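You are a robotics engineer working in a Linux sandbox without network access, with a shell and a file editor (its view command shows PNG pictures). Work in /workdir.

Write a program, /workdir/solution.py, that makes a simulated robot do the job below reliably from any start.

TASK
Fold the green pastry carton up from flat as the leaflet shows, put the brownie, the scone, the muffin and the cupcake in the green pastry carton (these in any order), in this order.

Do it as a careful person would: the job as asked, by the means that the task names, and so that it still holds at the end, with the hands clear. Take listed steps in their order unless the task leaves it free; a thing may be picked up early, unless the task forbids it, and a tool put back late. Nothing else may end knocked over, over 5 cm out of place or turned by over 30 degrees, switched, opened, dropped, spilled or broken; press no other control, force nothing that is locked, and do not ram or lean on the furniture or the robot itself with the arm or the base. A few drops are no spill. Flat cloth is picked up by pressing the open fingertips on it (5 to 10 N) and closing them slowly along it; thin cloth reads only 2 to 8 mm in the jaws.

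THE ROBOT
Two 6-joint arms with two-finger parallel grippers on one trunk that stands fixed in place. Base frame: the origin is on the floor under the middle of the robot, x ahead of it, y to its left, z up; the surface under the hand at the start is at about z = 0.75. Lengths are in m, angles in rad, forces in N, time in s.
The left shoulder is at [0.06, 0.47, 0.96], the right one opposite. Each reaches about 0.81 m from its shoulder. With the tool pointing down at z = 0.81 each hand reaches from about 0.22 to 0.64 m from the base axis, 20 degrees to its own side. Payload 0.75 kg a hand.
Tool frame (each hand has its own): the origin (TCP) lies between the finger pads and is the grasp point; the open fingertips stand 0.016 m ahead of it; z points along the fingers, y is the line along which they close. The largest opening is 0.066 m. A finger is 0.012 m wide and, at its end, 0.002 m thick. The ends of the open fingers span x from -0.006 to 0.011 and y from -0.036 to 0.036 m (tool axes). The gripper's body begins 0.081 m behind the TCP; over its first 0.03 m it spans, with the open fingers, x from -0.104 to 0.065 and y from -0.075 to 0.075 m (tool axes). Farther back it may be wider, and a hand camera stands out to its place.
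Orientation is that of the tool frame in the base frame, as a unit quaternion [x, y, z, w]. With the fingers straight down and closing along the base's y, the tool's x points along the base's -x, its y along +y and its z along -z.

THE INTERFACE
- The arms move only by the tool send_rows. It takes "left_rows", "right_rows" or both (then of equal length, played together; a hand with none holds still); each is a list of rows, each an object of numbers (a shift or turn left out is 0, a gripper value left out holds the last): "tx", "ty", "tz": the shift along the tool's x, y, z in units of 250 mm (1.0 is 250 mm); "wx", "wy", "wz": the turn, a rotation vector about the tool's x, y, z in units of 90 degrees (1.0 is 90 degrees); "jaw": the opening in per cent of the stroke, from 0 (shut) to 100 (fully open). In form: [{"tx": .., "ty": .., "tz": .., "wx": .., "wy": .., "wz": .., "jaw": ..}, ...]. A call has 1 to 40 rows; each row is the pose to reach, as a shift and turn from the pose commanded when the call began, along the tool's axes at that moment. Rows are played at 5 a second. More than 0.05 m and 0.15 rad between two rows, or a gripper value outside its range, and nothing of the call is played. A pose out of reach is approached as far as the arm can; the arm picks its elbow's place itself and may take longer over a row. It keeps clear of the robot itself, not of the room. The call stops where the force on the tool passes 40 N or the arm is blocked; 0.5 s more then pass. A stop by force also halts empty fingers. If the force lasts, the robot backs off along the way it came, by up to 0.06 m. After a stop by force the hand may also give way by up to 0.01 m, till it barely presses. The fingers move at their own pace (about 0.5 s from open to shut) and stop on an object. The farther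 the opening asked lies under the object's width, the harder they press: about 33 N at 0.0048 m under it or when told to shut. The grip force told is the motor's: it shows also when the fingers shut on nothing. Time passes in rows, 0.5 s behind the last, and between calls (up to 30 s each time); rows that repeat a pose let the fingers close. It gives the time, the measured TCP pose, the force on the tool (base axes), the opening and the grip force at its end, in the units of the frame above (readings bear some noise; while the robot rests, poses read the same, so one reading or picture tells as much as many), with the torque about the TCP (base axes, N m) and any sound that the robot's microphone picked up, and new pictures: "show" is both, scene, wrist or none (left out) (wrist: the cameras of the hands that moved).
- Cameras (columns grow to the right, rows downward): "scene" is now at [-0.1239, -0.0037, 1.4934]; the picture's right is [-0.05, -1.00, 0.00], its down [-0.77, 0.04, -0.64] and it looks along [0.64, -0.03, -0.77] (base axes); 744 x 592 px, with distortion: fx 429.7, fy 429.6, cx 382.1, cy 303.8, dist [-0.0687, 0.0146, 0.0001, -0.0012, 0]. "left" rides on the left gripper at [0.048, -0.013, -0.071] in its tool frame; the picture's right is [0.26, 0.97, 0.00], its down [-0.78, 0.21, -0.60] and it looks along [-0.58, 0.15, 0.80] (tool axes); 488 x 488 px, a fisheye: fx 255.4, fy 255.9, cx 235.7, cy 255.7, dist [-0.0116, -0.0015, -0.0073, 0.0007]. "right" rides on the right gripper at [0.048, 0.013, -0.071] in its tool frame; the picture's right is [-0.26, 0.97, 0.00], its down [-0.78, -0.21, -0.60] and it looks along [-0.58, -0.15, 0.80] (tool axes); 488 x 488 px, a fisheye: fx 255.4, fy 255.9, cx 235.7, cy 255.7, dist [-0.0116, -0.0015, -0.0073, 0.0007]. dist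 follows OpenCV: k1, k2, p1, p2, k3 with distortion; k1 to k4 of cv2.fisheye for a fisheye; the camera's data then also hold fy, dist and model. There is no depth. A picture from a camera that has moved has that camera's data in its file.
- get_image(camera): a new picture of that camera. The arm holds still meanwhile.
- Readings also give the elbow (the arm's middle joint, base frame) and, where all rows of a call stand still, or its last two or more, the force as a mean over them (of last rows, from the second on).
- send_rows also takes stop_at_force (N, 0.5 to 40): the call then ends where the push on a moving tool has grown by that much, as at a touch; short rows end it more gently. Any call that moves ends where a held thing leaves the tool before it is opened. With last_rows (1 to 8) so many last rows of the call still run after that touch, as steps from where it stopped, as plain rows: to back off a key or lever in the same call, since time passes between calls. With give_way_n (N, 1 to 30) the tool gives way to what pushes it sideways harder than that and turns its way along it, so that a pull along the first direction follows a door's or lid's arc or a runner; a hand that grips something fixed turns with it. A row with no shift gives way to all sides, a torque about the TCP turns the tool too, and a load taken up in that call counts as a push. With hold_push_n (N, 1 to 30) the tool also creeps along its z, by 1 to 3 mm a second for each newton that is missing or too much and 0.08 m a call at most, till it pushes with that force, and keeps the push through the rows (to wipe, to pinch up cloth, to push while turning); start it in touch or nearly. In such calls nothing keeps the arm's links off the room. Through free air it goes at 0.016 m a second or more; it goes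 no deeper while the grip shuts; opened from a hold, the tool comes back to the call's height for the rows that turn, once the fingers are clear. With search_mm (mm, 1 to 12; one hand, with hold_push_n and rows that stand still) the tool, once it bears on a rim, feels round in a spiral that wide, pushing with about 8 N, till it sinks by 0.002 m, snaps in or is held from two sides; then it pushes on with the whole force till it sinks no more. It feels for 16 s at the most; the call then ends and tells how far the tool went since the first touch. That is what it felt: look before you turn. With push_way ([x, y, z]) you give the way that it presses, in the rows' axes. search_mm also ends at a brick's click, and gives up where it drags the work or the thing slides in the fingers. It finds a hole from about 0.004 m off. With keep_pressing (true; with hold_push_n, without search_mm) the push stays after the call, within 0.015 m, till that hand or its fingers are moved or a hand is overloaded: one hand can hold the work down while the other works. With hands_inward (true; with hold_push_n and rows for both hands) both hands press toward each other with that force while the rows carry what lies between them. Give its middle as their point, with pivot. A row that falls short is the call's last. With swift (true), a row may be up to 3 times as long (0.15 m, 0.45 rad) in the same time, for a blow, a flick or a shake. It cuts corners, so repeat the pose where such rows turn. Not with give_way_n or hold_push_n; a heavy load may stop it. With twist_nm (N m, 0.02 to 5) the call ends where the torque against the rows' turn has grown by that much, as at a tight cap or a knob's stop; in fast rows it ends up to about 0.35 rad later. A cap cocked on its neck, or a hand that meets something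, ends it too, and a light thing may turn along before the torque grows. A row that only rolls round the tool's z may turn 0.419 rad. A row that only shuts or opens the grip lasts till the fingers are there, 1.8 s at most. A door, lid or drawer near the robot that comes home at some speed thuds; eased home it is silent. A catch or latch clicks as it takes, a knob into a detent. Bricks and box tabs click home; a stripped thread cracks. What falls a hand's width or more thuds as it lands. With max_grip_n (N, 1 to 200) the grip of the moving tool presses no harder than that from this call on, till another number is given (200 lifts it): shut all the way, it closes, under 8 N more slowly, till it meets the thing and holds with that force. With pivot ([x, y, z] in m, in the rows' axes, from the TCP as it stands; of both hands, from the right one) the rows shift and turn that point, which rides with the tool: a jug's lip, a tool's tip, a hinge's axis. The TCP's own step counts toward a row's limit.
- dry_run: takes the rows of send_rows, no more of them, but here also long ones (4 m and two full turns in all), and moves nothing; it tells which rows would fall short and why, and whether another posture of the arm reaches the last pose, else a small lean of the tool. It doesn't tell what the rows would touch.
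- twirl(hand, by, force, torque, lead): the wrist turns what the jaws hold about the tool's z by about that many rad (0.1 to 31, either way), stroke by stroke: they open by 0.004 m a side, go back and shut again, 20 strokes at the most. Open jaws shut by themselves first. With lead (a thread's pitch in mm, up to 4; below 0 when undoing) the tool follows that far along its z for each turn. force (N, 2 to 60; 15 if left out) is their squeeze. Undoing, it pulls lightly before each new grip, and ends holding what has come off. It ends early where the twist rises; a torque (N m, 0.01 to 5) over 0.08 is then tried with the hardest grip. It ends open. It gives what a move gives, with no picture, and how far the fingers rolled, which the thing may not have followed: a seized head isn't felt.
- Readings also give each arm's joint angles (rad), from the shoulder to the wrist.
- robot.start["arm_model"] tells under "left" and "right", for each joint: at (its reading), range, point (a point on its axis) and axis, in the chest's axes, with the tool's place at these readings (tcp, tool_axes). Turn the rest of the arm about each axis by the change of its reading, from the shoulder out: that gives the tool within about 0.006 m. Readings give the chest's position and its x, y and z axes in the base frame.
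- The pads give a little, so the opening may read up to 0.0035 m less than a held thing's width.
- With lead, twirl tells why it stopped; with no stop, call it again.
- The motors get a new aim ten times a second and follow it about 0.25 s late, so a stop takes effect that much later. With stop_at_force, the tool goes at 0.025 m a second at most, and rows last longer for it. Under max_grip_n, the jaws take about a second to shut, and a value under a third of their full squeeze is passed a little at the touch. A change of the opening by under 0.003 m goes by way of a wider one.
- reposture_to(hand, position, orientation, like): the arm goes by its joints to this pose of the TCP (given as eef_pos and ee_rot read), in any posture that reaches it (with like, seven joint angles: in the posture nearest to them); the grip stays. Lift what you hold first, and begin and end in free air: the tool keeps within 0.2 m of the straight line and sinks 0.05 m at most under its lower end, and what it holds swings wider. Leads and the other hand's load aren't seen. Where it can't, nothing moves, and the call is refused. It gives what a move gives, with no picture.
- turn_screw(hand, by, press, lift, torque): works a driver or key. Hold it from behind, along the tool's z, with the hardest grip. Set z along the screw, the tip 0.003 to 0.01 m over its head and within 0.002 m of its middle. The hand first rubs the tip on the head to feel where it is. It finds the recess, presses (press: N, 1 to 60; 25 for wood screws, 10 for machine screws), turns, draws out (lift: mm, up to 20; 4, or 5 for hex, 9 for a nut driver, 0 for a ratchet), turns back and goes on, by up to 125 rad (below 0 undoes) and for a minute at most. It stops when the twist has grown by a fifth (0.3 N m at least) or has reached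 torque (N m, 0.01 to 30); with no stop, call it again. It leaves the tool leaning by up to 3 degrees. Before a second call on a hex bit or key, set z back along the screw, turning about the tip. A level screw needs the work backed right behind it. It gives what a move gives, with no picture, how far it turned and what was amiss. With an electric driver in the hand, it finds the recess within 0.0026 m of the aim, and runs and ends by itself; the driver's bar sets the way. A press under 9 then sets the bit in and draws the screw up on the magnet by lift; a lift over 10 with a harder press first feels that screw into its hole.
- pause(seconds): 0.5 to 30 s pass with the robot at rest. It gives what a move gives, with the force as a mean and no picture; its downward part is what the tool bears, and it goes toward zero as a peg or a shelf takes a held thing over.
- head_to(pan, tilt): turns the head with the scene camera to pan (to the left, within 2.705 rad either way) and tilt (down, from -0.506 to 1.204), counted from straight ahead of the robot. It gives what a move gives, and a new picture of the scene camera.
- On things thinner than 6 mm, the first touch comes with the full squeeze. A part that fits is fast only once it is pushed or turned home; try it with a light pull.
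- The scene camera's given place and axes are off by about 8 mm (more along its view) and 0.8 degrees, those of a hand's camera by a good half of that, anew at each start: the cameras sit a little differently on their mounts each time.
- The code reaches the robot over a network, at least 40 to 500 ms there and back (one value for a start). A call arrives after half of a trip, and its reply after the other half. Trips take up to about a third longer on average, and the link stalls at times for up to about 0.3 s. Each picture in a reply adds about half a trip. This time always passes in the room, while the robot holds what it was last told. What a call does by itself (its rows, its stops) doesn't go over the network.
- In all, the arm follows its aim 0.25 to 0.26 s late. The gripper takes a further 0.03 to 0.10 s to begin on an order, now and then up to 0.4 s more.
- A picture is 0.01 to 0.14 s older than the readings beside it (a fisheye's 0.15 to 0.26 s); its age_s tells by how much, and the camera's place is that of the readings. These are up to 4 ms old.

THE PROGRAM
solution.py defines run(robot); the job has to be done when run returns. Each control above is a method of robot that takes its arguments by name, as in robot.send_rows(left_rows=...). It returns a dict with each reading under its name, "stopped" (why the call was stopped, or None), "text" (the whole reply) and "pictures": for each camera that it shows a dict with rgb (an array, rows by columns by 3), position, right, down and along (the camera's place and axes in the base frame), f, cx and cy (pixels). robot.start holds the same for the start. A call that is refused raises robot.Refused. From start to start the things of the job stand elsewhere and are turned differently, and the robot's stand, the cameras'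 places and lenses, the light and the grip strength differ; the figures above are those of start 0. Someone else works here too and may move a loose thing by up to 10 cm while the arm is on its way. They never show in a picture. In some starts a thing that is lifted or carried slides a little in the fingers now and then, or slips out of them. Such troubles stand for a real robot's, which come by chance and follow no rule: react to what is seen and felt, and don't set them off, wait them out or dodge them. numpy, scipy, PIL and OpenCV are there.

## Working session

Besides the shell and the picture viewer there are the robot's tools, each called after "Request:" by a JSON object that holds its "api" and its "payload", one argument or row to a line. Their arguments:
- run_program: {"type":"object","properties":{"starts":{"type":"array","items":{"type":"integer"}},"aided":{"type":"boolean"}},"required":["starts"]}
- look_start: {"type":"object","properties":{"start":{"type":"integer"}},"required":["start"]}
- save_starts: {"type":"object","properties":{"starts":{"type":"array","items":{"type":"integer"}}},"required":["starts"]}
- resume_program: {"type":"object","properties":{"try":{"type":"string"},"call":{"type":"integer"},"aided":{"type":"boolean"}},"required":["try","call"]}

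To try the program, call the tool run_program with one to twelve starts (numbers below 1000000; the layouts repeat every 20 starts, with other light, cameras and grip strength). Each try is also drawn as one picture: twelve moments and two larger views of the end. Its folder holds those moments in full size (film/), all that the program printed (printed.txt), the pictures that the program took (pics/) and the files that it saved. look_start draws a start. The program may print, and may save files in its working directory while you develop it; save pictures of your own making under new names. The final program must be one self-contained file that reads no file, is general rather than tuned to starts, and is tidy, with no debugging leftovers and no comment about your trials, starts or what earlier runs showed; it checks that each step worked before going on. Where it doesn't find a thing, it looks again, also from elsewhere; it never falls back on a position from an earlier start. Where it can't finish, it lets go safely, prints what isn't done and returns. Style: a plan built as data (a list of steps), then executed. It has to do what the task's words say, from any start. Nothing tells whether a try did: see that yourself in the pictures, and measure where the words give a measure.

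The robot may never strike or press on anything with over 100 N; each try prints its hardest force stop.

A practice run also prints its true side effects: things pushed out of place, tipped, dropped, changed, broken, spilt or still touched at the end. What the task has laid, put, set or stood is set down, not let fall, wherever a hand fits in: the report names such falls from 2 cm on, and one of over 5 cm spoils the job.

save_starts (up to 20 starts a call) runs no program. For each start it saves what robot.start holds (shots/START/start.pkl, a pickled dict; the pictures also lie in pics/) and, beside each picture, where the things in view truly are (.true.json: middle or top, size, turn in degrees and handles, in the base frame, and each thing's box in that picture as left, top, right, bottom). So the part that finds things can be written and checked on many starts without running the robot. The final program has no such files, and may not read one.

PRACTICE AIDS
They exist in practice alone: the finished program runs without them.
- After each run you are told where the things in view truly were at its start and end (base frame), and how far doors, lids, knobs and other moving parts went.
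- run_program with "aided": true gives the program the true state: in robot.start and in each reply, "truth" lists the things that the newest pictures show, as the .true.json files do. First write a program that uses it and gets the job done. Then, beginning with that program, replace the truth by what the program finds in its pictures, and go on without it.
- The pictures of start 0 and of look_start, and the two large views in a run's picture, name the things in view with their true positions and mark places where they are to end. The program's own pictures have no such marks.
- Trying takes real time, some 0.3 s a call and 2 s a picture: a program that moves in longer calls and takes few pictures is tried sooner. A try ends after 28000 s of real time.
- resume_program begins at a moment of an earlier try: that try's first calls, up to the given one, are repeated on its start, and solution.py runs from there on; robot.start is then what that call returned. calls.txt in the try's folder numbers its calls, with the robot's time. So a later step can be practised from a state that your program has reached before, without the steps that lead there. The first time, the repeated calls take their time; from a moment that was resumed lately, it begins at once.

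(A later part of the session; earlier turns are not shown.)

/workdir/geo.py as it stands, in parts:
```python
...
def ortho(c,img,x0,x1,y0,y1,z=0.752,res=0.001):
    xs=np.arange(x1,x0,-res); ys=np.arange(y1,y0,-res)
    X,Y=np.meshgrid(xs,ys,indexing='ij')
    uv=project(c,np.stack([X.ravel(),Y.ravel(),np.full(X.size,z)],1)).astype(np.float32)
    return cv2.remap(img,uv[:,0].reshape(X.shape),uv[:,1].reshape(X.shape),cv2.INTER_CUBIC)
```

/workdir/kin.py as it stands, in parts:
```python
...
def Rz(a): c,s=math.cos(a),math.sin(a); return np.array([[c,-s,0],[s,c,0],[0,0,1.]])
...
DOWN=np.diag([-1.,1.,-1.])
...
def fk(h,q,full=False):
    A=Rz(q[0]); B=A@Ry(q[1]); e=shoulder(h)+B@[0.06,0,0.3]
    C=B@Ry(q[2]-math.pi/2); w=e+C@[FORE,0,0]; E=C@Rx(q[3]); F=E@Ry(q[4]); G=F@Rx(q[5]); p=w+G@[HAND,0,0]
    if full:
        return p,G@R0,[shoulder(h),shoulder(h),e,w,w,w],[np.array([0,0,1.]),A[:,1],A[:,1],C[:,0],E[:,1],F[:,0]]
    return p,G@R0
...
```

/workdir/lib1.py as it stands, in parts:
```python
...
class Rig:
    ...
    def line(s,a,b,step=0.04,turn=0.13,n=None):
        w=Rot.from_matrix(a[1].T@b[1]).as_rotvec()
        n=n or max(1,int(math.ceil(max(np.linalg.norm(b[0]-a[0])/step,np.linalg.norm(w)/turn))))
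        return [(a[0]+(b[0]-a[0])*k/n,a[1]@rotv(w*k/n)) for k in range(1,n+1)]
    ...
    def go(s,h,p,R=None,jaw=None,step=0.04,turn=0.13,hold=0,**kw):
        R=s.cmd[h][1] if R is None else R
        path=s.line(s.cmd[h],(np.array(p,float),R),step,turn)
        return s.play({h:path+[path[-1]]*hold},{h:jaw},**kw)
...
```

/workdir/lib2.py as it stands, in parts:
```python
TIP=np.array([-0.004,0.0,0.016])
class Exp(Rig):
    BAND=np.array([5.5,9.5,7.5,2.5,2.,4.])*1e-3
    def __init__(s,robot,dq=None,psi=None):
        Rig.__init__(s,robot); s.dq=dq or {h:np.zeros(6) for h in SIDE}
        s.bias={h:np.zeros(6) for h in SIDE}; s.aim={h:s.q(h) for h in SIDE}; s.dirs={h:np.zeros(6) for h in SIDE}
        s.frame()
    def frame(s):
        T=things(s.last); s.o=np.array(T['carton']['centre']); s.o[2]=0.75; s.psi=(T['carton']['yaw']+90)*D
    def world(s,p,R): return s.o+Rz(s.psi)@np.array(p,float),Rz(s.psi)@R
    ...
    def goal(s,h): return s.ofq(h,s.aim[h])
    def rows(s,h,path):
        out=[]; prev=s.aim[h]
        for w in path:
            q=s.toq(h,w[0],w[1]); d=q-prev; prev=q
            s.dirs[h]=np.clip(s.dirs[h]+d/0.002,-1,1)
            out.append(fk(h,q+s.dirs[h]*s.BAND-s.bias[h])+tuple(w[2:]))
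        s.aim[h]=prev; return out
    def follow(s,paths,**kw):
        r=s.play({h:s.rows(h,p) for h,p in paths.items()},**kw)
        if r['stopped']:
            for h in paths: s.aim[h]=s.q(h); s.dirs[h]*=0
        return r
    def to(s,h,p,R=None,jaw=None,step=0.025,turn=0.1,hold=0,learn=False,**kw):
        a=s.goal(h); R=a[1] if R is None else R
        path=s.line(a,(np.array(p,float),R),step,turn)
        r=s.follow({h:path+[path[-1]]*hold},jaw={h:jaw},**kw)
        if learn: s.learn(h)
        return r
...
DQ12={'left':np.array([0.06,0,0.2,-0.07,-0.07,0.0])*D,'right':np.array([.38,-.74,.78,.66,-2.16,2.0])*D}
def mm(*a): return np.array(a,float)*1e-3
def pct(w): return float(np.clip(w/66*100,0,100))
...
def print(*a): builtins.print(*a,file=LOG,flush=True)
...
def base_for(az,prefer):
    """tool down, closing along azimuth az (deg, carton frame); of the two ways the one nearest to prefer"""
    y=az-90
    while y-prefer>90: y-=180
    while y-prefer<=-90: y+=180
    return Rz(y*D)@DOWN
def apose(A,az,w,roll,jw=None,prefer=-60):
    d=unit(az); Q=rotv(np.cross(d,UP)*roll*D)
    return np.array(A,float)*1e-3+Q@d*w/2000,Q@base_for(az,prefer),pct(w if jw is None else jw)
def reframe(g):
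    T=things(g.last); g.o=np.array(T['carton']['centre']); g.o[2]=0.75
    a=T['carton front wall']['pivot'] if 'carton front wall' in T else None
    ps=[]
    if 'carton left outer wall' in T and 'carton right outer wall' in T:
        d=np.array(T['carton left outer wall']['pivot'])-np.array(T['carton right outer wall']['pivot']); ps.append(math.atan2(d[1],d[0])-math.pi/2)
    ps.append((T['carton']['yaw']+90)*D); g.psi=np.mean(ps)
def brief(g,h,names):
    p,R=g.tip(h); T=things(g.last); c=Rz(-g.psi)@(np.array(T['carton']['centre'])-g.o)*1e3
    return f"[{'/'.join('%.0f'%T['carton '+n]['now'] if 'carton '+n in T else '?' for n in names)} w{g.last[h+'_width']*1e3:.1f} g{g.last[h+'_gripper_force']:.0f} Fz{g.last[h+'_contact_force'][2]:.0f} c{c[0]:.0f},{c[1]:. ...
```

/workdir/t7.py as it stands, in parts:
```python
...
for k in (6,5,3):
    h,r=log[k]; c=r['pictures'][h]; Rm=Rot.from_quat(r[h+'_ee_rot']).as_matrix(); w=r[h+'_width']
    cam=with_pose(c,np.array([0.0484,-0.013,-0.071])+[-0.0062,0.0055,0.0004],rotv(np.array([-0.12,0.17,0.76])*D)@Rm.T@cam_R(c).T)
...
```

```bash
cd /workdir && cat > t8.py <<'EOF'
exec(open('geo.py').read()); exec(open('kin.py').read())
import pickle,sys
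from scipy.optimize import least_squares
np.set_printoptions(suppress=True,linewidth=200,precision=2)
Dd=[d for d in pickle.load(open(sys.argv[1],'rb')) if d[0]=='left']
Js=[];E=[];Fs=[];Ms=[]
for h,qc,q,F,M in Dd:
    p,R,o,a=fk(h,q,True)
    Js.append(np.array([np.r_[np.cross(a[i],p-o[i]),a[i]] for i in range(6)])); E.append(qc-q); Fs.append(F); Ms.append(M)
Js=np.array(Js);E=np.array(E);Fs=np.array(Fs);Ms=np.array(Ms)
for name in ('full','pinv','three'):
    def res(x):
        tau=-(E*x[:6]+x[6:12])
        if name=='full': F=np.linalg.solve(Js,tau[...,None])[:,:3,0]
        elif name=='pinv': F=np.einsum('nij,nj->ni',np.linalg.pinv(Js[:,:,:3]),tau)
        else: F=np.linalg.solve(Js[:,:3,:3],tau[:,:3,None])[...,0]
        return np.r_[(F-Fs).ravel(),x[6:]*0.5]
    r=least_squares(res,np.r_[100,200,200,20,30,15,np.zeros(6)],loss='soft_l1')
    print(name,r.x,np.sqrt(np.mean(r.fun**2)),np.median(np.abs(r.fun)))
# linear map e -> F,M
A=np.c_[E*1e3,np.ones(len(E))]
for nm,Y in (('F',Fs),('M',Ms)):
    c,*_=np.linalg.lstsq(A,Y,rcond=None); print(nm); print(c.T*(1 if nm=='F' else 100),np.std(A@c-Y,0))
for k in range(3,16): print(E[k]*1e3,Fs[k],Ms[k])
EOF
python3 t8.py runs/013_start12/data.pkl
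```

```text
full [ 75.32 174.3   58.93 158.49  17.2   22.71  -0.43   0.74  -0.62   1.12  -1.53   0.32] 4.136527164916777 2.827007675454899
pinv [  76.64  174.79  321.26 -172.31  177.75 -998.31    8.97    1.16   -0.08  -26.79   -0.25    0.  ] 3.361023359278734 2.2002213349704896
three [  71.21  187.77  113.89 -644.38  109.81   62.78   -0.1     1.61    0.12    0.      0.      0.  ] 4.200089905495335 2.8357080555188086
F
[[ 0.02 -0.22  0.47 -0.06  0.14 -0.2  -1.54]
 [-0.06  0.22 -0.37 -0.02 -0.18  0.12  1.67]
 [ 0.02  0.38  0.08  0.12 -0.28  0.08  2.29]] [3.29 2.64 2.08]
M
[[ -0.26   0.28   0.36   0.32  -0.07   0.7    4.84]
 [ -0.77   0.06  -0.99   1.99  -1.8   -2.18 -14.75]
 [ -0.3    0.12   0.14   0.46   0.4    1.65   3.71]] [0.12 0.2  0.07]
[ -6.87 -17.57  10.72   4.06   2.3  -14.21] [ 6.8 -7.4 -4.9] [-0.02  0.04 -0.07]
[-4.53  7.54  8.85 -3.21 -0.72 -1.43] [ 3.  -1.6  3.6] [ 0.09  0.07 -0.08]
[ -3.    34.32   8.01  -1.52 -31.08   3.13] [-7.  11.2 24.7] [ 0.08  0.32 -0.04]
[  7.26  25.5    7.53   0.85 -24.77   7.68] [-6.9  6.9 19.6] [0.5  0.13 0.14]
[  4.75  28.72   1.69  -6.12 -10.43   9.09] [-9.4 11.7 18.9] [ 0.18 -0.71  0.21]
[  6.12  28.4    2.35 -10.64 -11.35  12.55] [-9.5 10.  18. ] [ 0.19 -0.67  0.22]
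[  7.24  29.09   1.33 -11.6   -9.93  12.96] [-9.6  9.5 18.2] [ 0.22 -0.72  0.21]
[  6.38  30.     1.24 -12.29  -9.16  14.85] [-9.6  9.3 18.6] [ 0.24 -0.73  0.18]
[  6.38 -19.31  -1.61   0.66  -3.39  -2.22] [-0.3 -1.3 -4.8] [ 0.04 -0.03 -0.09]
[ -3.69 -19.33  15.49   1.02  -6.63  -3.09] [ 7.  -7.9 -5.7] [ 0.09  0.09 -0.06]
[-0.58  5.06 10.69 -0.42  2.52  3.09] [-0.5 -0.6  2.4] [-0.03 -0.08  0.  ]
[11.88  8.84 -0.3  -1.13 -4.61  6.97] [-7.   6.8  5.2] [-0.02 -0.08  0.13]
[  9.88  27.28   3.65  -0.06 -25.65   3.93] [-10.4  10.5  22.2] [ 0.45 -0.3   0.23]
```

```bash
cd /workdir && python3 - <<'EOF'
s=open('lib2.py').read()
s=s.replace("""            out.append(fk(h,q+s.dirs[h]*s.BAND-s.bias[h])+tuple(w[2:]))""",
"""            ff=np.zeros(6)
            if len(w)>3:
                _,_,o,a=fk(h,q+s.dq[h],True); F=Rz(s.psi)@np.array(w[3],float); x=s.o+Rz(s.psi)@w[4]
                ff=np.array([np.dot(np.cross(a[i],x-o[i]),F) for i in range(6)])/KP
            out.append(fk(h,q+s.dirs[h]*s.BAND-s.bias[h]+ff)+tuple(w[2:3]))""")
s=s.replace("class Exp(Rig):","KP=np.array([55,240,227,10.4,40,11.])\nclass Exp(Rig):")
s=s.replace("def apose(A,az,w,roll,jw=None,prefer=-60):","def apose(A,az,w,roll,jw=None,N=0,share=0,prefer=-60):")
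s=s.replace("Q@base_for(az,prefer),pct(w if jw is None else jw)","Q@base_for(az,prefer),pct(w if jw is None else jw),[0,0,-N],(np.array(A,float)+Q@d*w*share)*1e-3")
s=s.replace("""Fz{g.last[h+'_contact_force'][2]:.0f}""","""F{','.join('%.0f'%x for x in g.last[h+'_contact_force'])}""")
open('lib2.py','w').write(s)
EOF
cat > e2.py <<'EOF'
def run(robot):
    g=Exp(robot,DQ12); g.psi=5.4*D; h='left'
    g.go('right',[0.33,-0.35,1.05],DOWN); g.aim['right']=g.q('right')
    B=Rz(-90*D)@DOWN
    g.to(h,mm(0,0,90),B,jaw=100,learn=True); g.to(h,mm(0,0,40),learn=True); g.to(h,mm(0,0,15),learn=True,show='both')
    def trial(su,F,N,r0,n,v=0):
        az=0 if su>0 else 180; name=['back wall' if su>0 else 'front wall']
        A=lambda z:(su*43,v,z)
        p,R,j=apose(A(10),az,64,r0)[:3]; g.to(h,p,R,jaw=j,step=0.02,learn=True,max_grip_n=200)
        p,R,j=apose(A(6),az,64,r0)[:3]; g.to(h,p,R,jaw=j,learn=True); out=[]
        g.follow({h:[apose(A(k),az,64,r0) for k in (3,1)]+[apose(A(0.5),az,64,r0,None,N*k,0.5) for k in (0.3,0.7,1,1)]}); out.append(brief(g,h,name))
        g.follow({h:[apose(A(0.5),az,61,r0,0,N,0.5)]*3+[apose(A(0.5),az,60,r0,0,N,0.5*(1-k/n)) for k in range(1,n+1)]},max_grip_n=F); out.append(brief(g,h,name))
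        r=r0
        for roll,n in ((1,8),(6,6)):
            w=g.last['left_width']*1e3
            if w<30: break
            g.follow({h:[apose(A(0.5),az,w,r+(roll-r)*(k+1)/n,0,N) for k in range(n)]}); r=roll; out.append(brief(g,h,name))
        w=g.last['left_width']*1e3
        g.follow({h:[apose(A(0.5),az,w,r,w+4,N)]+[apose(A(15),az,w,r,w+4)]*2})
        print(f'su{su} F{F} N{N} r{r0}',' '.join(out),brief(g,h,name)); reframe(g)
    for F,N,r0 in ((7,16,-1.5),(7,22,-1.5),(7,22,-2.5),(5,16,-1.5),(10,22,-1.5),(7,16,-0.5)):
        for su in (-1,1): trial(su,F,N,r0,8)
    p,R=g.goal(h); g.to(h,p+[0,0,0.08],show='both')
EOF
cat geo.py kin.py lib1.py lib2.py e2.py > solution.py
```

```text
(no output)
```

Request:
{"api": "run_program", "payload": {
  "starts": [12],
  "aided": true
}}

```text
start 12: the program ran to its end; ended at 195 s after 87 calls; force stops 0; side effects: none; picture: runs/014_start12/film.png
truly, at the start (base frame, m): green pastry carton middle [0.384, 0.145, 0.751], turned -85.0 degrees; brownie middle [0.436, -0.225, 0.767], turned -79.0 degrees; green pastry carton inside top [0.388, 0.146, 0.752], turned -85.0 degrees; scone middle [0.347, -0.241, 0.77], turned -69.0 degrees; muffin middle [0.331, -0.153, 0.776], turned -64.0 degrees; cupcake middle [0.419, -0.136, 0.78], turned -74.0 degrees; green pastry carton front wall middle [0.303, 0.138, 0.751], turned to 0.0 degrees (shut 90.0, open 0.0); steel platter middle [0.383, -0.189, 0.755], turned -79.0 degrees; green pastry carton right front ear middle [0.316, 0.014, 0.751], turned to 0.0 degrees (shut 90.0, open 0.0); green pastry carton right outer wall middle [0.396, 0.024, 0.751], turned to 0.0 degrees (shut 90.0, open 0.0); green pastry carton right wall top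 middle [0.398, 0.001, 0.751], turned to 0.0 degrees (shut 90.0, open 0.0); green pastry carton back wall middle [0.466, 0.153, 0.751], turned to -0.0 degrees (shut 90.0, open 0.0); green pastry carton right inner wall middle [0.4, -0.022, 0.751], turned to 0.0 degrees (shut 90.0, open 0.0); green pastry carton right back ear middle [0.476, 0.029, 0.751], turned to 0.0 degrees (shut 90.0, open 0.0); green pastry carton left front ear middle [0.292, 0.262, 0.751], turned to 0.0 degrees (shut 90.0, open 0.0); green pastry carton left outer wall middle [0.373, 0.267, 0.751], turned to 0.0 degrees (shut 90.0, open 0.0)
truly, at the end (base frame, m): green pastry carton middle [0.362, 0.15, 0.751], turned -84.0 degrees; brownie middle [0.436, -0.225, 0.767], turned -79.0 degrees; green pastry carton inside top [0.366, 0.15, 0.752], turned -84.0 degrees; scone middle [0.347, -0.241, 0.77], turned -69.0 degrees; muffin middle [0.331, -0.153, 0.776], turned -64.0 degrees; cupcake middle [0.419, -0.136, 0.78], turned -74.0 degrees; green pastry carton back wall middle [0.443, 0.159, 0.751], turned to 0.2 degrees (shut 90.0, open 0.0); green pastry carton left back ear middle [0.428, 0.283, 0.751], turned to 0.3 degrees (shut 90.0, open 0.0); green pastry carton right back ear middle [0.456, 0.035, 0.751], turned to 0.3 degrees (shut 90.0, open 0.0); green pastry carton left outer wall middle [0.348, 0.271, 0.751], turned to 0.1 degrees (shut 90.0, open 0.0); green pastry carton front wall middle [0.28, 0.14, 0.751], turned to 0.3 degrees (shut 90.0, open 0.0); green pastry carton right outer wall middle [0.376, 0.028, 0.751], turned to 0.0 degrees (shut 90.0, open 0.0); green pastry carton left wall top middle [0.346, 0.294, 0.751], turned to -0.0 degrees (shut 90.0, open 0.0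); open cake box middle [0.583, 0.154, 0.784], turned -93.0 degrees; green pastry carton right wall top middle [0.378, 0.005, 0.751], turned to -0.0 degrees (shut 90.0, open 0.0); green pastry carton left inner wall middle [0.343, 0.317, 0.751], turned to -0.0 degrees (shut 90.0, open 0.0)
truly, parts that move: green pastry carton front wall turns from 90 (shut) to 0 (open) degrees: 0 at the start, 0 to 12.3 on the way, 0.3 at the end; green pastry carton right front ear turns from 90 (shut) to 0 (open) degrees: 0 at the start, 0 to 0.2 on the way, 0.2 at the end; green pastry carton right outer wall turns from 90 (shut) to 0 (open) degrees: 0 at the start, 0 to 0.2 on the way, 0 at the end; green pastry carton right wall top turns from 90 (shut) to 0 (open) degrees: 0 at the start, 0 to 0 on the way, -0 at the end; green pastry carton back wall turns from 90 (shut) to 0 (open) degrees: -0 at the start, -0 to 11.1 on the way, 0.2 at the end; green pastry carton right inner wall turns from 90 (shut) to 0 (open) degrees: 0 at the start, 0 to 0 on the way, -0 at the end; green pastry carton right back ear turns from 90 (shut) to 0 (open) degrees: 0 at the start, 0 to 0.3 on the way, 0.3 at the end; green pastry carton left front ear turns from 90 (shut) to 0 (open) degrees: 0 at the start, 0 to 0.1 on the way, 0.1 at the end
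```

```bash
cd /workdir && cat $(ls -d runs/* | tail -1)/log.txt
```

```text
su-1 F7 N16 r-1.5 [0 w66.0 g0 F-2,5,19 c0,0] [0 w60.1 g6 F-5,6,23 c0,0] [0 w47.7 g2 F1,3,18 c0,0] [0 w23.9 g2 F1,3,16 c-3,0] [0 w27.6 g0 F-1,0,-7 c-4,1]
su1 F7 N16 r-1.5 [0 w63.5 g0 F-1,1,19 c0,0] [1 w56.4 g6 F2,-2,13 c0,0] [1 w44.3 g2 F1,-3,17 c0,0] [1 w19.5 g2 F-1,-1,18 c1,-0] [1 w23.6 g0 F6,-4,-5 c-3,1]
su-1 F7 N22 r-1.5 [0 w63.2 g0 F-1,-1,26 c0,0] [1 w57.7 g6 F-2,4,26 c0,0] [0 w45.9 g2 F-2,4,22 c0,0] [0 w19.5 g2 F2,1,19 c-1,0] [0 w23.6 g0 F-2,1,-6 c-2,1]
su1 F7 N22 r-1.5 [1 w63.5 g0 F0,-1,25 c0,0] [2 w58.0 g6 F-0,-3,21 c0,0] [5 w57.7 g6 F7,-7,18 c0,0] [0 w45.0 g1 F1,-2,20 c0,0] [0 w49.3 g0 F4,-4,-5 c-2,0]
su-1 F7 N22 r-2.5 [0 w63.9 g0 F1,1,28 c0,0] [1 w53.9 g6 F-6,7,32 c-1,0] [6 w53.6 g6 F-10,10,31 c-1,0] [0 w34.1 g0 F-2,4,21 c0,0] [0 w38.4 g0 F-0,-1,-5 c1,-0]
su1 F7 N22 r-2.5 [0 w63.9 g0 F-2,2,28 c0,0] [1 w53.9 g6 F-0,-0,20 c0,0] [5 w53.6 g6 F10,-8,16 c0,0] [1 w27.9 g0 F1,-1,18 c0,0] [1 w32.2 g0 F6,-4,-6 c-6,2]
su-1 F5 N16 r-1.5 [0 w63.5 g0 F-7,7,26 c1,-0] [1 w56.1 g4 F-5,7,27 c1,-0] [1 w36.0 g1 F-2,6,19 c1,-0] [1 w0.0 g15 F1,3,15 c-4,-1] [1 w3.4 g0 F2,-1,-5 c-0,-1]
su1 F5 N16 r-1.5 [1 w63.2 g0 F-3,3,19 c0,0] [2 w55.5 g3 F4,-4,14 c0,0] [5 w55.5 g6 F7,-6,13 c0,0] [1 w36.9 g1 F0,-1,17 c0,0] [1 w41.2 g0 F5,-4,-5 c-2,0]
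su-1 F10 N22 r-1.5 [1 w64.2 g0 F-2,3,28 c0,0] [2 w58.6 g10 F-4,7,29 c0,0] [5 w58.6 g10 F-7,8,28 c0,0] [12 w58.3 g9 F-7,9,27 c0,0] [0 w62.0 g0 F3,-3,-5 c5,-1]
su1 F10 N22 r-1.5 [1 w62.3 g0 F-8,6,26 c0,0] [2 w57.0 g10 F-1,-1,20 c1,-0] [5 w56.7 g10 F6,-5,19 c1,-0] [11 w56.4 g9 F8,-5,16 c1,-0] [0 w60.5 g0 F1,1,-5 c-2,0]
su-1 F7 N16 r-0.5 [0 w63.9 g0 F1,-4,19 c0,0] [-0 w54.2 g5 F1,-1,19 c0,0] [0 w25.1 g3 F4,-0,14 c-4,1] [0 w29.5 g0 F-0,-1,-6 c-5,2]
su1 F7 N16 r-0.5 [0 w63.9 g0 F3,-2,18 c0,0] [-0 w46.8 g5 F-0,-2,15 c0,0] [0 w20.8 g3 F-2,-0,17 c1,-0] [0 w24.5 g0 F5,-4,-5 c-2,1]
```

```bash
cd /workdir && python3 - <<'EOF'
s=open('e2.py').read()
s=s.replace("for roll,n in ((1,8),(6,6)):","for roll,n in ((1,4),(8,5)):")
s=s.replace("""    for F,N,r0 in ((7,16,-1.5),(7,22,-1.5),(7,22,-2.5),(5,16,-1.5),(10,22,-1.5),(7,16,-0.5)):
        for su in (-1,1): trial(su,F,N,r0,8)""","""    for F,N,r0,n in ((10,22,-1.5,8),(12,22,-1.5,8),(14,24,-1.5,8),(10,16,-1.5,8),(10,22,-2.5,8),(12,22,-2.5,3),(10,22,-0.7,8),(12,22,-1.5,3),(9,22,-1.5,3)):
        for su in (-1,1): trial(su,F,N,r0,n)""")
s=s.replace("print(f'su{su} F{F} N{N} r{r0}',' '.join(out),brief(g,h,name))","print(f'su{su} F{F} N{N} r{r0} n{n0}',' '.join(out[1:]))").replace("name=['back wall' if su>0 else 'front wall']","name=['back wall' if su>0 else 'front wall']; n0=n")
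open('e2.py','w').write(s)
EOF
cat geo.py kin.py lib1.py lib2.py e2.py > solution.py
```

```text
(no output)
```

Request:
{"api": "run_program", "payload": {
  "starts": [12],
  "aided": true
}}

```text
start 12: the program ran to its end; ended at 271 s after 130 calls; force stops 1, the hardest at 40 N; side effects: none; picture: runs/015_start12/film.png
truly, at the start (base frame, m): green pastry carton middle [0.384, 0.145, 0.751], turned -85.0 degrees; brownie middle [0.436, -0.225, 0.767], turned -79.0 degrees; green pastry carton inside top [0.388, 0.146, 0.752], turned -85.0 degrees; scone middle [0.347, -0.241, 0.77], turned -69.0 degrees; muffin middle [0.331, -0.153, 0.776], turned -64.0 degrees; cupcake middle [0.419, -0.136, 0.78], turned -74.0 degrees; green pastry carton front wall middle [0.303, 0.138, 0.751], turned to 0.0 degrees (shut 90.0, open 0.0); steel platter middle [0.383, -0.189, 0.755], turned -79.0 degrees; green pastry carton right front ear middle [0.316, 0.014, 0.751], turned to 0.0 degrees (shut 90.0, open 0.0); green pastry carton right outer wall middle [0.396, 0.024, 0.751], turned to 0.0 degrees (shut 90.0, open 0.0); green pastry carton right wall top middle [0.398, 0.001, 0.751], turned to 0.0 degrees (shut 90.0, open 0.0); green pastry carton back wall middle [0.466, 0.153, 0.751], turned to -0.0 degrees (shut 90.0, open 0.0); green pastry carton right inner wall middle [0.4, -0.022, 0.751], turned to 0.0 degrees (shut 90.0, open 0.0); green pastry carton right back ear middle [0.476, 0.029, 0.751], turned to 0.0 degrees (shut 90.0, open 0.0); green pastry carton left front ear middle [0.292, 0.262, 0.751], turned to 0.0 degrees (shut 90.0, open 0.0); green pastry carton left outer wall middle [0.373, 0.267, 0.751], turned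 to 0.0 degrees (shut 90.0, open 0.0)
truly, at the end (base frame, m): green pastry carton middle [0.354, 0.165, 0.751], turned -82.0 degrees; brownie middle [0.436, -0.225, 0.767], turned -79.0 degrees; green pastry carton inside top [0.358, 0.165, 0.752], turned -82.0 degrees; scone middle [0.347, -0.241, 0.77], turned -69.0 degrees; muffin middle [0.331, -0.153, 0.776], turned -64.0 degrees; cupcake middle [0.419, -0.136, 0.78], turned -74.0 degrees; green pastry carton back wall middle [0.435, 0.177, 0.751], turned to 0.3 degrees (shut 90.0, open 0.0); green pastry carton left back ear middle [0.416, 0.3, 0.751], turned to 0.5 degrees (shut 90.0, open 0.0); green pastry carton right back ear middle [0.452, 0.053, 0.751], turned to 0.3 degrees (shut 90.0, open 0.0); green pastry carton left outer wall middle [0.336, 0.285, 0.751], turned to 0.3 degrees (shut 90.0, open 0.0); open cake box middle [0.581, 0.154, 0.784], turned -94.0 degrees; green pastry carton right outer wall middle [0.372, 0.044, 0.751], turned to 0.2 degrees (shut 90.0, open 0.0); green pastry carton front wall middle [0.273, 0.153, 0.752], turned to 2.0 degrees (shut 90.0, open 0.0); green pastry carton left wall top middle [0.333, 0.308, 0.751], turned to -0.0 degrees (shut 90.0, open 0.0); green pastry carton right wall top middle [0.375, 0.021, 0.751], turned to -0.0 degrees (shut 90.0, open 0.0); green pastry carton left inner wall middle [0.33, 0.331, 0.751], turned to -0.0 degrees (shut 90.0, open 0.0)
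truly, parts that move: green pastry carton front wall turns from 90 (shut) to 0 (open) degrees: 0 at the start, 0 to 15.8 on the way, 2 at the end; green pastry carton right front ear turns from 90 (shut) to 0 (open) degrees: 0 at the start, 0 to 0.4 on the way, 0.2 at the end; green pastry carton right outer wall turns from 90 (shut) to 0 (open) degrees: 0 at the start, 0 to 0.4 on the way, 0.2 at the end; green pastry carton right wall top turns from 90 (shut) to 0 (open) degrees: 0 at the start, 0 to 0 on the way, -0 at the end; green pastry carton back wall turns from 90 (shut) to 0 (open) degrees: -0 at the start, -0 to 11.6 on the way, 0.3 at the end; green pastry carton right inner wall turns from 90 (shut) to 0 (open) degrees: 0 at the start, 0 to 0 on the way, -0 at the end; green pastry carton right back ear turns from 90 (shut) to 0 (open) degrees: 0 at the start, 0 to 0.4 on the way, 0.3 at the end; green pastry carton left front ear turns from 90 (shut) to 0 (open) degrees: 0 at the start, 0 to 0.4 on the way, 0.4 at the end
```

```bash
cd /workdir && cat $(ls -d runs/* | tail -1)/log.txt
```

```text
su-1 F10 N22 r-1.5 n8 [2 w60.5 g10 F0,2,27 c0,0] [3 w60.5 g11 F-4,5,23 c0,0] [1 w34.4 g2 F-0,2,21 c-4,1]
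su1 F10 N22 r-1.5 n8 [1 w56.1 g10 F5,-8,20 c0,0] [3 w55.8 g9 F9,-9,18 c0,0] [0 w19.5 g4 F-5,-2,24 c0,0]
su-1 F12 N22 r-1.5 n8 [2 w58.3 g12 F-4,7,29 c0,0] [6 w58.0 g12 F-6,9,26 c0,0] [15 w57.7 g11 F-9,9,26 c0,0]
su1 F12 N22 r-1.5 n8 [2 w56.7 g12 F4,-5,20 c0,0] [0 w30.1 g4 F-4,-0,24 c2,-0] [0 w0.0 g2 F4,-3,17 c7,-2]
su-1 F14 N24 r-1.5 n8 [2 w58.0 g12 F-3,5,29 c0,1] [5 w57.7 g12 F-5,5,27 c0,1] [1 w25.4 g2 F1,2,20 c-5,3]
STOP stopped in row 2 (left hand): the force on the tool passed its limit at 40 N (the readings
su1 F14 N24 r-1.5 n8 [2 w53.9 g12 F3,-4,22 c0,0] [0 w31.9 g2 F0,-4,22 c1,-0] [0 w29.8 g0 F-2,2,-0 c0,0]
su-1 F10 N16 r-1.5 n8 [2 w58.0 g10 F-4,7,24 c0,0] [5 w58.0 g10 F-5,7,21 c0,0] [15 w57.3 g9 F-7,7,22 c0,0]
su1 F10 N16 r-1.5 n8 [2 w57.0 g10 F4,-3,13 c0,0] [5 w57.0 g10 F7,-6,13 c0,0] [0 w32.9 g2 F-1,-2,20 c2,-0]
su-1 F10 N22 r-2.5 n8 [1 w52.1 g9 F-4,6,31 c-1,-1] [6 w52.1 g10 F-11,11,33 c-1,-1] [1 w22.3 g2 F1,3,19 c-1,-1]
su1 F10 N22 r-2.5 n8 [1 w56.1 g11 F6,-7,18 c3,-0] [5 w56.1 g10 F8,-7,16 c3,-0] [1 w31.0 g1 F2,-3,18 c4,-0]
su-1 F12 N22 r-2.5 n3 [2 w53.3 g12 F-7,8,30 c-1,0] [6 w53.3 g12 F-10,8,31 c-1,0] [15 w52.7 g10 F-13,7,30 c-1,0]
su1 F12 N22 r-2.5 n3 [2 w53.9 g12 F6,-4,21 c1,-0] [7 w53.6 g11 F11,-7,16 c1,-0] [0 w16.7 g2 F-4,3,23 c2,-0]
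su-1 F10 N22 r-0.7 n8 [2 w57.0 g10 F-6,7,27 c0,0] [3 w57.0 g10 F-7,7,29 c0,0] [2 w32.2 g1 F0,1,19 c0,0]
su1 F10 N22 r-0.7 n8 [-0 w43.1 g8 F-2,-3,22 c0,0] [0 w19.2 g3 F-2,-0,22 c0,0]
su-1 F12 N22 r-1.5 n3 [3 w59.8 g12 F-3,6,27 c-2,0] [6 w59.8 g11 F-5,6,27 c-2,0] [16 w59.2 g10 F-8,6,27 c-2,0]
su1 F12 N22 r-1.5 n3 [1 w57.3 g13 F0,-2,23 c0,0] [3 w56.1 g13 F3,-4,22 c0,0] [12 w55.8 g12 F6,-4,19 c0,0]
su-1 F9 N22 r-1.5 n3 [3 w59.5 g8 F-4,2,26 c-1,0] [6 w59.5 g7 F-5,6,24 c-1,0] [16 w58.9 g7 F-8,3,24 c-1,0]
su1 F9 N22 r-1.5 n3 [1 w54.2 g8 F2,-4,19 c0,0] [4 w53.6 g8 F7,-7,17 c0,0] [11 w53.3 g8 F11,-7,15 c-1,0]
```

```bash
cd /workdir
cat > e2.py <<'EOF'
def run(robot):
    g=Exp(robot,DQ12); g.psi=5.4*D; h='left'
    g.go('right',[0.33,-0.35,1.05],DOWN); g.aim['right']=g.q('right')
    B=Rz(-90*D)@DOWN
    g.to(h,mm(0,0,90),B,jaw=100,learn=True); g.to(h,mm(0,0,40),learn=True); g.to(h,mm(0,0,15),learn=True,show='both')
    def trial(su,F,N,r0,wait,n,v=0):
        az=0 if su>0 else 180; name=['back wall' if su>0 else 'front wall']
        A=lambda z:(su*43,v,z)
        p,R,j=apose(A(10),az,64,r0)[:3]; g.to(h,p,R,jaw=j,step=0.02,learn=True,max_grip_n=200)
        p,R,j=apose(A(6),az,64,r0)[:3]; g.to(h,p,R,jaw=j,learn=True); out=[]
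        g.follow({h:[apose(A(k),az,64,r0) for k in (3,1)]+[apose(A(0.5),az,64,r0,None,N*k,0.5) for k in (0.3,0.7,1,1)]})
        r=7; w=58
        g.follow({h:[apose(A(0.5),az,61,r0,0,N,0.5)]*wait+[apose(A(0.5),az,59,r0,0,N,0.25)]+[apose(A(0.5),az,w,r0+(r-r0)*(k/n)**1.5,0,N) for k in range(n+1)]},max_grip_n=F); out.append(brief(g,h,name))
        if g.last['left_width']>0.04: g.last=robot.pause(seconds=3); out.append(brief(g,h,name))
        w=g.last['left_width']*1e3
        g.follow({h:[apose(A(0.5),az,w,r,w+4,N)]+[apose(A(15),az,w,r,w+4)]*2})
        print(f'su{su} F{F} N{N} r{r0} wait{wait} n{n}',' '.join(out)); reframe(g)
    for F,N,r0,wait,n in ((10,22,-1.5,4,4),(10,22,-1.5,2,4),(10,22,-1.5,6,4),(13,22,-1.5,3,4),(8,22,-1.5,4,4),(10,22,-2.5,4,4),(10,16,-1.5,4,4),(10,22,-1.5,4,2),(6,22,-1.5,5,3),(10,22,-3.5,4,4)):
        for su in (-1,1): trial(su,F,N,r0,wait,n)
    p,R=g.goal(h); g.to(h,p+[0,0,0.08],show='both')
EOF
cat geo.py kin.py lib1.py lib2.py e2.py > solution.py
```

```text
(no output)
```

Request:
{"api": "run_program", "payload": {
  "starts": [12],
  "aided": true
}}

```text
start 12: the program crashed; ended at 233 s after 105 calls; force stops 0; side effects: pastry carton is still touched; pastry carton front is still touched; picture: runs/016_start12/film.png
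truly, at the start (base frame, m): green pastry carton middle [0.384, 0.145, 0.751], turned -85.0 degrees; brownie middle [0.436, -0.225, 0.767], turned -79.0 degrees; green pastry carton inside top [0.388, 0.146, 0.752], turned -85.0 degrees; scone middle [0.347, -0.241, 0.77], turned -69.0 degrees; muffin middle [0.331, -0.153, 0.776], turned -64.0 degrees; cupcake middle [0.419, -0.136, 0.78], turned -74.0 degrees; green pastry carton front wall middle [0.303, 0.138, 0.751], turned to 0.0 degrees (shut 90.0, open 0.0); steel platter middle [0.383, -0.189, 0.755], turned -79.0 degrees; green pastry carton right front ear middle [0.316, 0.014, 0.751], turned to 0.0 degrees (shut 90.0, open 0.0); green pastry carton right outer wall middle [0.396, 0.024, 0.751], turned to 0.0 degrees (shut 90.0, open 0.0); green pastry carton right wall top middle [0.398, 0.001, 0.751], turned to 0.0 degrees (shut 90.0, open 0.0); green pastry carton back wall middle [0.466, 0.153, 0.751], turned to -0.0 degrees (shut 90.0, open 0.0); green pastry carton right inner wall middle [0.4, -0.022, 0.751], turned to 0.0 degrees (shut 90.0, open 0.0); green pastry carton right back ear middle [0.476, 0.029, 0.751], turned to 0.0 degrees (shut 90.0, open 0.0); green pastry carton left front ear middle [0.292, 0.262, 0.751], turned to 0.0 degrees (shut 90.0, open 0.0); green pastry carton left outer wall middle [0.373, 0.267, 0.751], turned to 0.0 degrees (shut 90.0, open 0.0)
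truly, at the end (base frame, m): green pastry carton middle [0.334, 0.157, 0.751], turned -82.0 degrees; brownie middle [0.436, -0.225, 0.767], turned -79.0 degrees; green pastry carton inside top [0.338, 0.158, 0.752], turned -82.0 degrees; scone middle [0.347, -0.241, 0.77], turned -69.0 degrees; muffin middle [0.331, -0.153, 0.776], turned -64.0 degrees; cupcake middle [0.419, -0.136, 0.78], turned -74.0 degrees; green pastry carton front wall middle [0.253, 0.146, 0.751], turned to 0.5 degrees (shut 90.0, open 0.0); green pastry carton left front ear middle [0.238, 0.27, 0.751], turned to 0.5 degrees (shut 90.0, open 0.0); green pastry carton right front ear middle [0.271, 0.023, 0.751], turned to 0.3 degrees (shut 90.0, open 0.0); green pastry carton left outer wall middle [0.318, 0.278, 0.751], turned to 0.3 degrees (shut 90.0, open 0.0); green pastry carton right outer wall middle [0.351, 0.036, 0.751], turned to 0.1 degrees (shut 90.0, open 0.0); green pastry carton back wall middle [0.416, 0.168, 0.751], turned to 0.9 degrees (shut 90.0, open 0.0); green pastry carton left wall top middle [0.315, 0.301, 0.751], turned to -0.0 degrees (shut 90.0, open 0.0); green pastry carton right wall top middle [0.354, 0.013, 0.751], turned to 0.0 degrees (shut 90.0, open 0.0); green pastry carton left inner wall middle [0.312, 0.324, 0.751], turned to -0.0 degrees (shut 90.0, open 0.0); green pastry carton right inner wall middle [0.357, -0.01, 0.751], turned to -0.0 degrees (shut 90.0, open 0.0)
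truly, parts that move: green pastry carton front wall turns from 90 (shut) to 0 (open) degrees: 0 at the start, 0 to 13.8 on the way, 0.5 at the end; green pastry carton right front ear turns from 90 (shut) to 0 (open) degrees: 0 at the start, 0 to 0.5 on the way, 0.3 at the end; green pastry carton right outer wall turns from 90 (shut) to 0 (open) degrees: 0 at the start, 0 to 0.2 on the way, 0.1 at the end; green pastry carton right wall top turns from 90 (shut) to 0 (open) degrees: 0 at the start, 0 to 0 on the way, 0 at the end; green pastry carton back wall turns from 90 (shut) to 0 (open) degrees: -0 at the start, -0 to 10.7 on the way, 0.9 at the end; green pastry carton right inner wall turns from 90 (shut) to 0 (open) degrees: 0 at the start, 0 to 0 on the way, -0 at the end; green pastry carton right back ear turns from 90 (shut) to 0 (open) degrees: 0 at the start, 0 to 0.4 on the way, 0.4 at the end; green pastry carton left front ear turns from 90 (shut) to 0 (open) degrees: 0 at the start, 0 to 0.5 on the way, 0.5 at the end
Traceback (most recent call last):
  File "solution.py", line 206, in run
    for su in (-1,1): trial(su,F,N,r0,wait,n)
                      ~~~~~^^^^^^^^^^^^^^^^^^
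  File "solution.py", line 203, in trial
    g.follow({h:[apose(A(0.5),az,w,r,w+4,N)]+[apose(A(15),az,w,r,w+4)]*2})
    ~~~~~~~~^^^^^^^^^^^^^^^^^^^^^^^^^^^^^^^^^^^^^^^^^^^^^^^^^^^^^^^^^^^^^^
  File "solution.py", line 143, in follow
    r=s.play({h:s.rows(h,p) for h,p in paths.items()},**kw)
  File "solution.py", line 92, in play
    s.last=s.robot.send_rows(**rows,**k)
           ~~~~~~~~~~~~~~~~~^^^^^^^^^^^^
Refused: row 1 steps farther than a row can; nothing moved
```

```bash
cd /workdir && cat $(ls -d runs/* | tail -1)/log.txt
```

```text
su-1 F10 N22 r-1.5 wait4 n4 [1 w31.9 g2 F1,3,18 c-2,0]
su1 F10 N22 r-1.5 wait4 n4 [0 w35.7 g3 F-1,-4,23 c0,0]
su-1 F10 N22 r-1.5 wait2 n4 [14 w59.5 g9 F-7,5,27 c-1,0] [14 w59.2 g8 F-8,5,26 c-1,0]
su1 F10 N22 r-1.5 wait2 n4 [0 w23.2 g2 F-2,-0,19 c2,-0]
su-1 F10 N22 r-1.5 wait6 n4 [0 w38.4 g2 F2,2,21 c0,0]
su1 F10 N22 r-1.5 wait6 n4 [0 w30.4 g2 F-5,2,23 c3,-1]
su-1 F13 N22 r-1.5 wait3 n4 [0 w34.7 g1 F0,2,22 c-3,0]
su1 F13 N22 r-1.5 wait3 n4 [0 w23.2 g2 F-4,1,22 c2,-0]
su-1 F8 N22 r-1.5 wait4 n4 [1 w33.2 g0 F3,-1,22 c-1,0]
su1 F8 N22 r-1.5 wait4 n4 [11 w53.3 g8 F8,-4,18 c-1,0] [10 w53.3 g8 F7,-3,18 c-1,0]
su-1 F10 N22 r-2.5 wait4 n4 [0 w49.3 g0 F-9,9,27 c-2,-1] [0 w0.0 g4 F6,-1,16 c-11,0]
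su1 F10 N22 r-2.5 wait4 n4 [0 w31.0 g0 F0,-3,22 c0,1]
su-1 F10 N16 r-1.5 wait4 n4 [1 w31.0 g2 F2,2,12 c-3,0]
su1 F10 N16 r-1.5 wait4 n4 [1 w34.1 g2 F-1,-1,15 c3,-0]
su-1 F10 N22 r-1.5 wait4 n2 [13 w58.6 g9 F-6,6,29 c0,0] [13 w58.6 g8 F-5,3,27 c0,0]
su1 F10 N22 r-1.5 wait4 n2 [10 w52.1 g9 F11,-6,15 c-1,0] [10 w51.8 g8 F8,-4,15 c-1,0]
su-1 F6 N22 r-1.5 wait5 n3 [0 w36.9 g1 F1,3,22 c0,0]
su1 F6 N22 r-1.5 wait5 n3 [1 w36.9 g2 F-3,2,21 c0,0]
  TEXT ["left hand out of reach, approached as far as the arm can: row 4 (row 4: the arm would meet the robot's body; short by 0.01 m and 0.017 rad)"]
STOP reach
  TEXT ["left hand out of reach, approached as far as the arm can: row 1 (row 1: the arm would meet the robot's body; short by 0.023 m and 0.052 rad)"]
STOP reach
```

```bash
cd /workdir
cat > t9.py <<'EOF'
exec(open('geo.py').read())
import pickle,json,glob
ims=[]
for k in range(20):
    st=pickle.load(open(f'shots/{k}/start.pkl','rb')); c=st['pictures']['scene']
    o=ortho(c,c['rgb'],0.08,0.74,-0.42,0.76,res=0.003)[...,::-1].copy()
    for x in (0.14,0.3,0.5): cv2.line(o,(0,int((0.74-x)/0.003)),(8,int((0.74-x)/0.003)),(0,255,255),1)
    cv2.putText(o,str(k),(10,16),0,0.6,(0,255,255),2); ims.append(o)
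    d=json.load(open(glob.glob(f'shots/{k}/pics/*scene*.true.json')[0])); d=d if isinstance(d,list) else d['things']
    T={x['name']:x for x in d}
    f=lambda n: (f"{T[n]['centre'][0]:.3f},{T[n]['centre'][1]:.3f},{T[n]['yaw']+90:4.0f}" if n in T else '-')
    print(k,f('green pastry carton'),'|',f('steel platter'),'|',[(x['name'],x['centre'][:2]) for x in d if 'carton' not in x['name'] and x['name'] not in ('brownie','scone','muffin','cupcake','steel platter')][:3])
cv2.imwrite('v/a.png',np.vstack([np.hstack(ims[i*4:i*4+4]) for i in range(5)]))
EOF
python3 t9.py
```

```text
0 0.287,0.125,   7 | 0.331,-0.242, -15 | [('sponge', [0.53, -0.32]), ('marker pen', [0.53, -0.22])]
1 0.405,0.247,  26 | 0.434,-0.145,   8 | []
2 0.285,0.171,   4 | 0.318,-0.153, -12 | [('open cake box', [0.528, 0.155]), ('order card', [0.5, 0.0])]
3 0.333,0.318,  -9 | 0.329,-0.027,  14 | [('ink pad', [0.499, -0.005]), ('marker pen', [0.53, -0.12]), ('ink pad lid', [0.571, -0.005])]
4 0.315,0.169,   2 | 0.332,-0.125,   8 | [('marker pen', [0.53, -0.22]), ('ink pad', [0.499, -0.105]), ('sponge', [0.53, -0.32])]
5 0.336,0.135,   2 | 0.386,-0.200,   9 | [('ink pad', [0.549, -0.155]), ('marker pen', [0.58, -0.27]), ('sponge', [0.58, -0.37])]
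6 0.317,0.182, -13 | 0.333,-0.121,   9 | [('order card', [0.5, 0.05])]
7 0.377,0.257,  14 | 0.386,-0.109, -11 | [('ink pad', [0.549, -0.055]), ('marker pen', [0.58, -0.17])]
8 0.440,0.225,   5 | 0.413,-0.109,   2 | []
9 0.332,0.152, -21 | 0.336,-0.242,  -9 | [('marker pen', [0.53, -0.32]), ('ink pad', [0.499, -0.205]), ('sponge', [0.53, -0.42])]
10 0.421,0.205, -23 | 0.429,-0.179,  -9 | [('marker pen', [0.63, -0.27]), ('ink pad', [0.599, -0.155])]
11 0.314,0.277, -23 | 0.337,-0.060,  -2 | [('ink pad', [0.499, -0.055]), ('order card', [0.5, 0.1])]
12 0.384,0.145,   5 | 0.383,-0.189,  11 | []
13 0.306,0.214,  16 | 0.329,-0.143,  81 | [('order card', [0.5, 0.15])]
14 0.410,0.129,  21 | 0.420,-0.201, -81 | []
15 0.412,0.254,  14 | 0.424,-0.137,  14 | []
16 0.340,0.170, -11 | - | [('open cake box', [0.528, 0.105])]
17 0.404,0.223,  -6 | 0.386,-0.095,  -1 | []
18 0.440,0.194,  -8 | 0.413,-0.127,  -1 | [('ink pad', [0.599, -0.105]), ('marker pen', [0.63, -0.22])]
19 0.409,0.267,   0 | 0.388,-0.207,  -1 | [('order card', [0.55, 0.05]), ('ink pad', [0.549, -0.105])]
```

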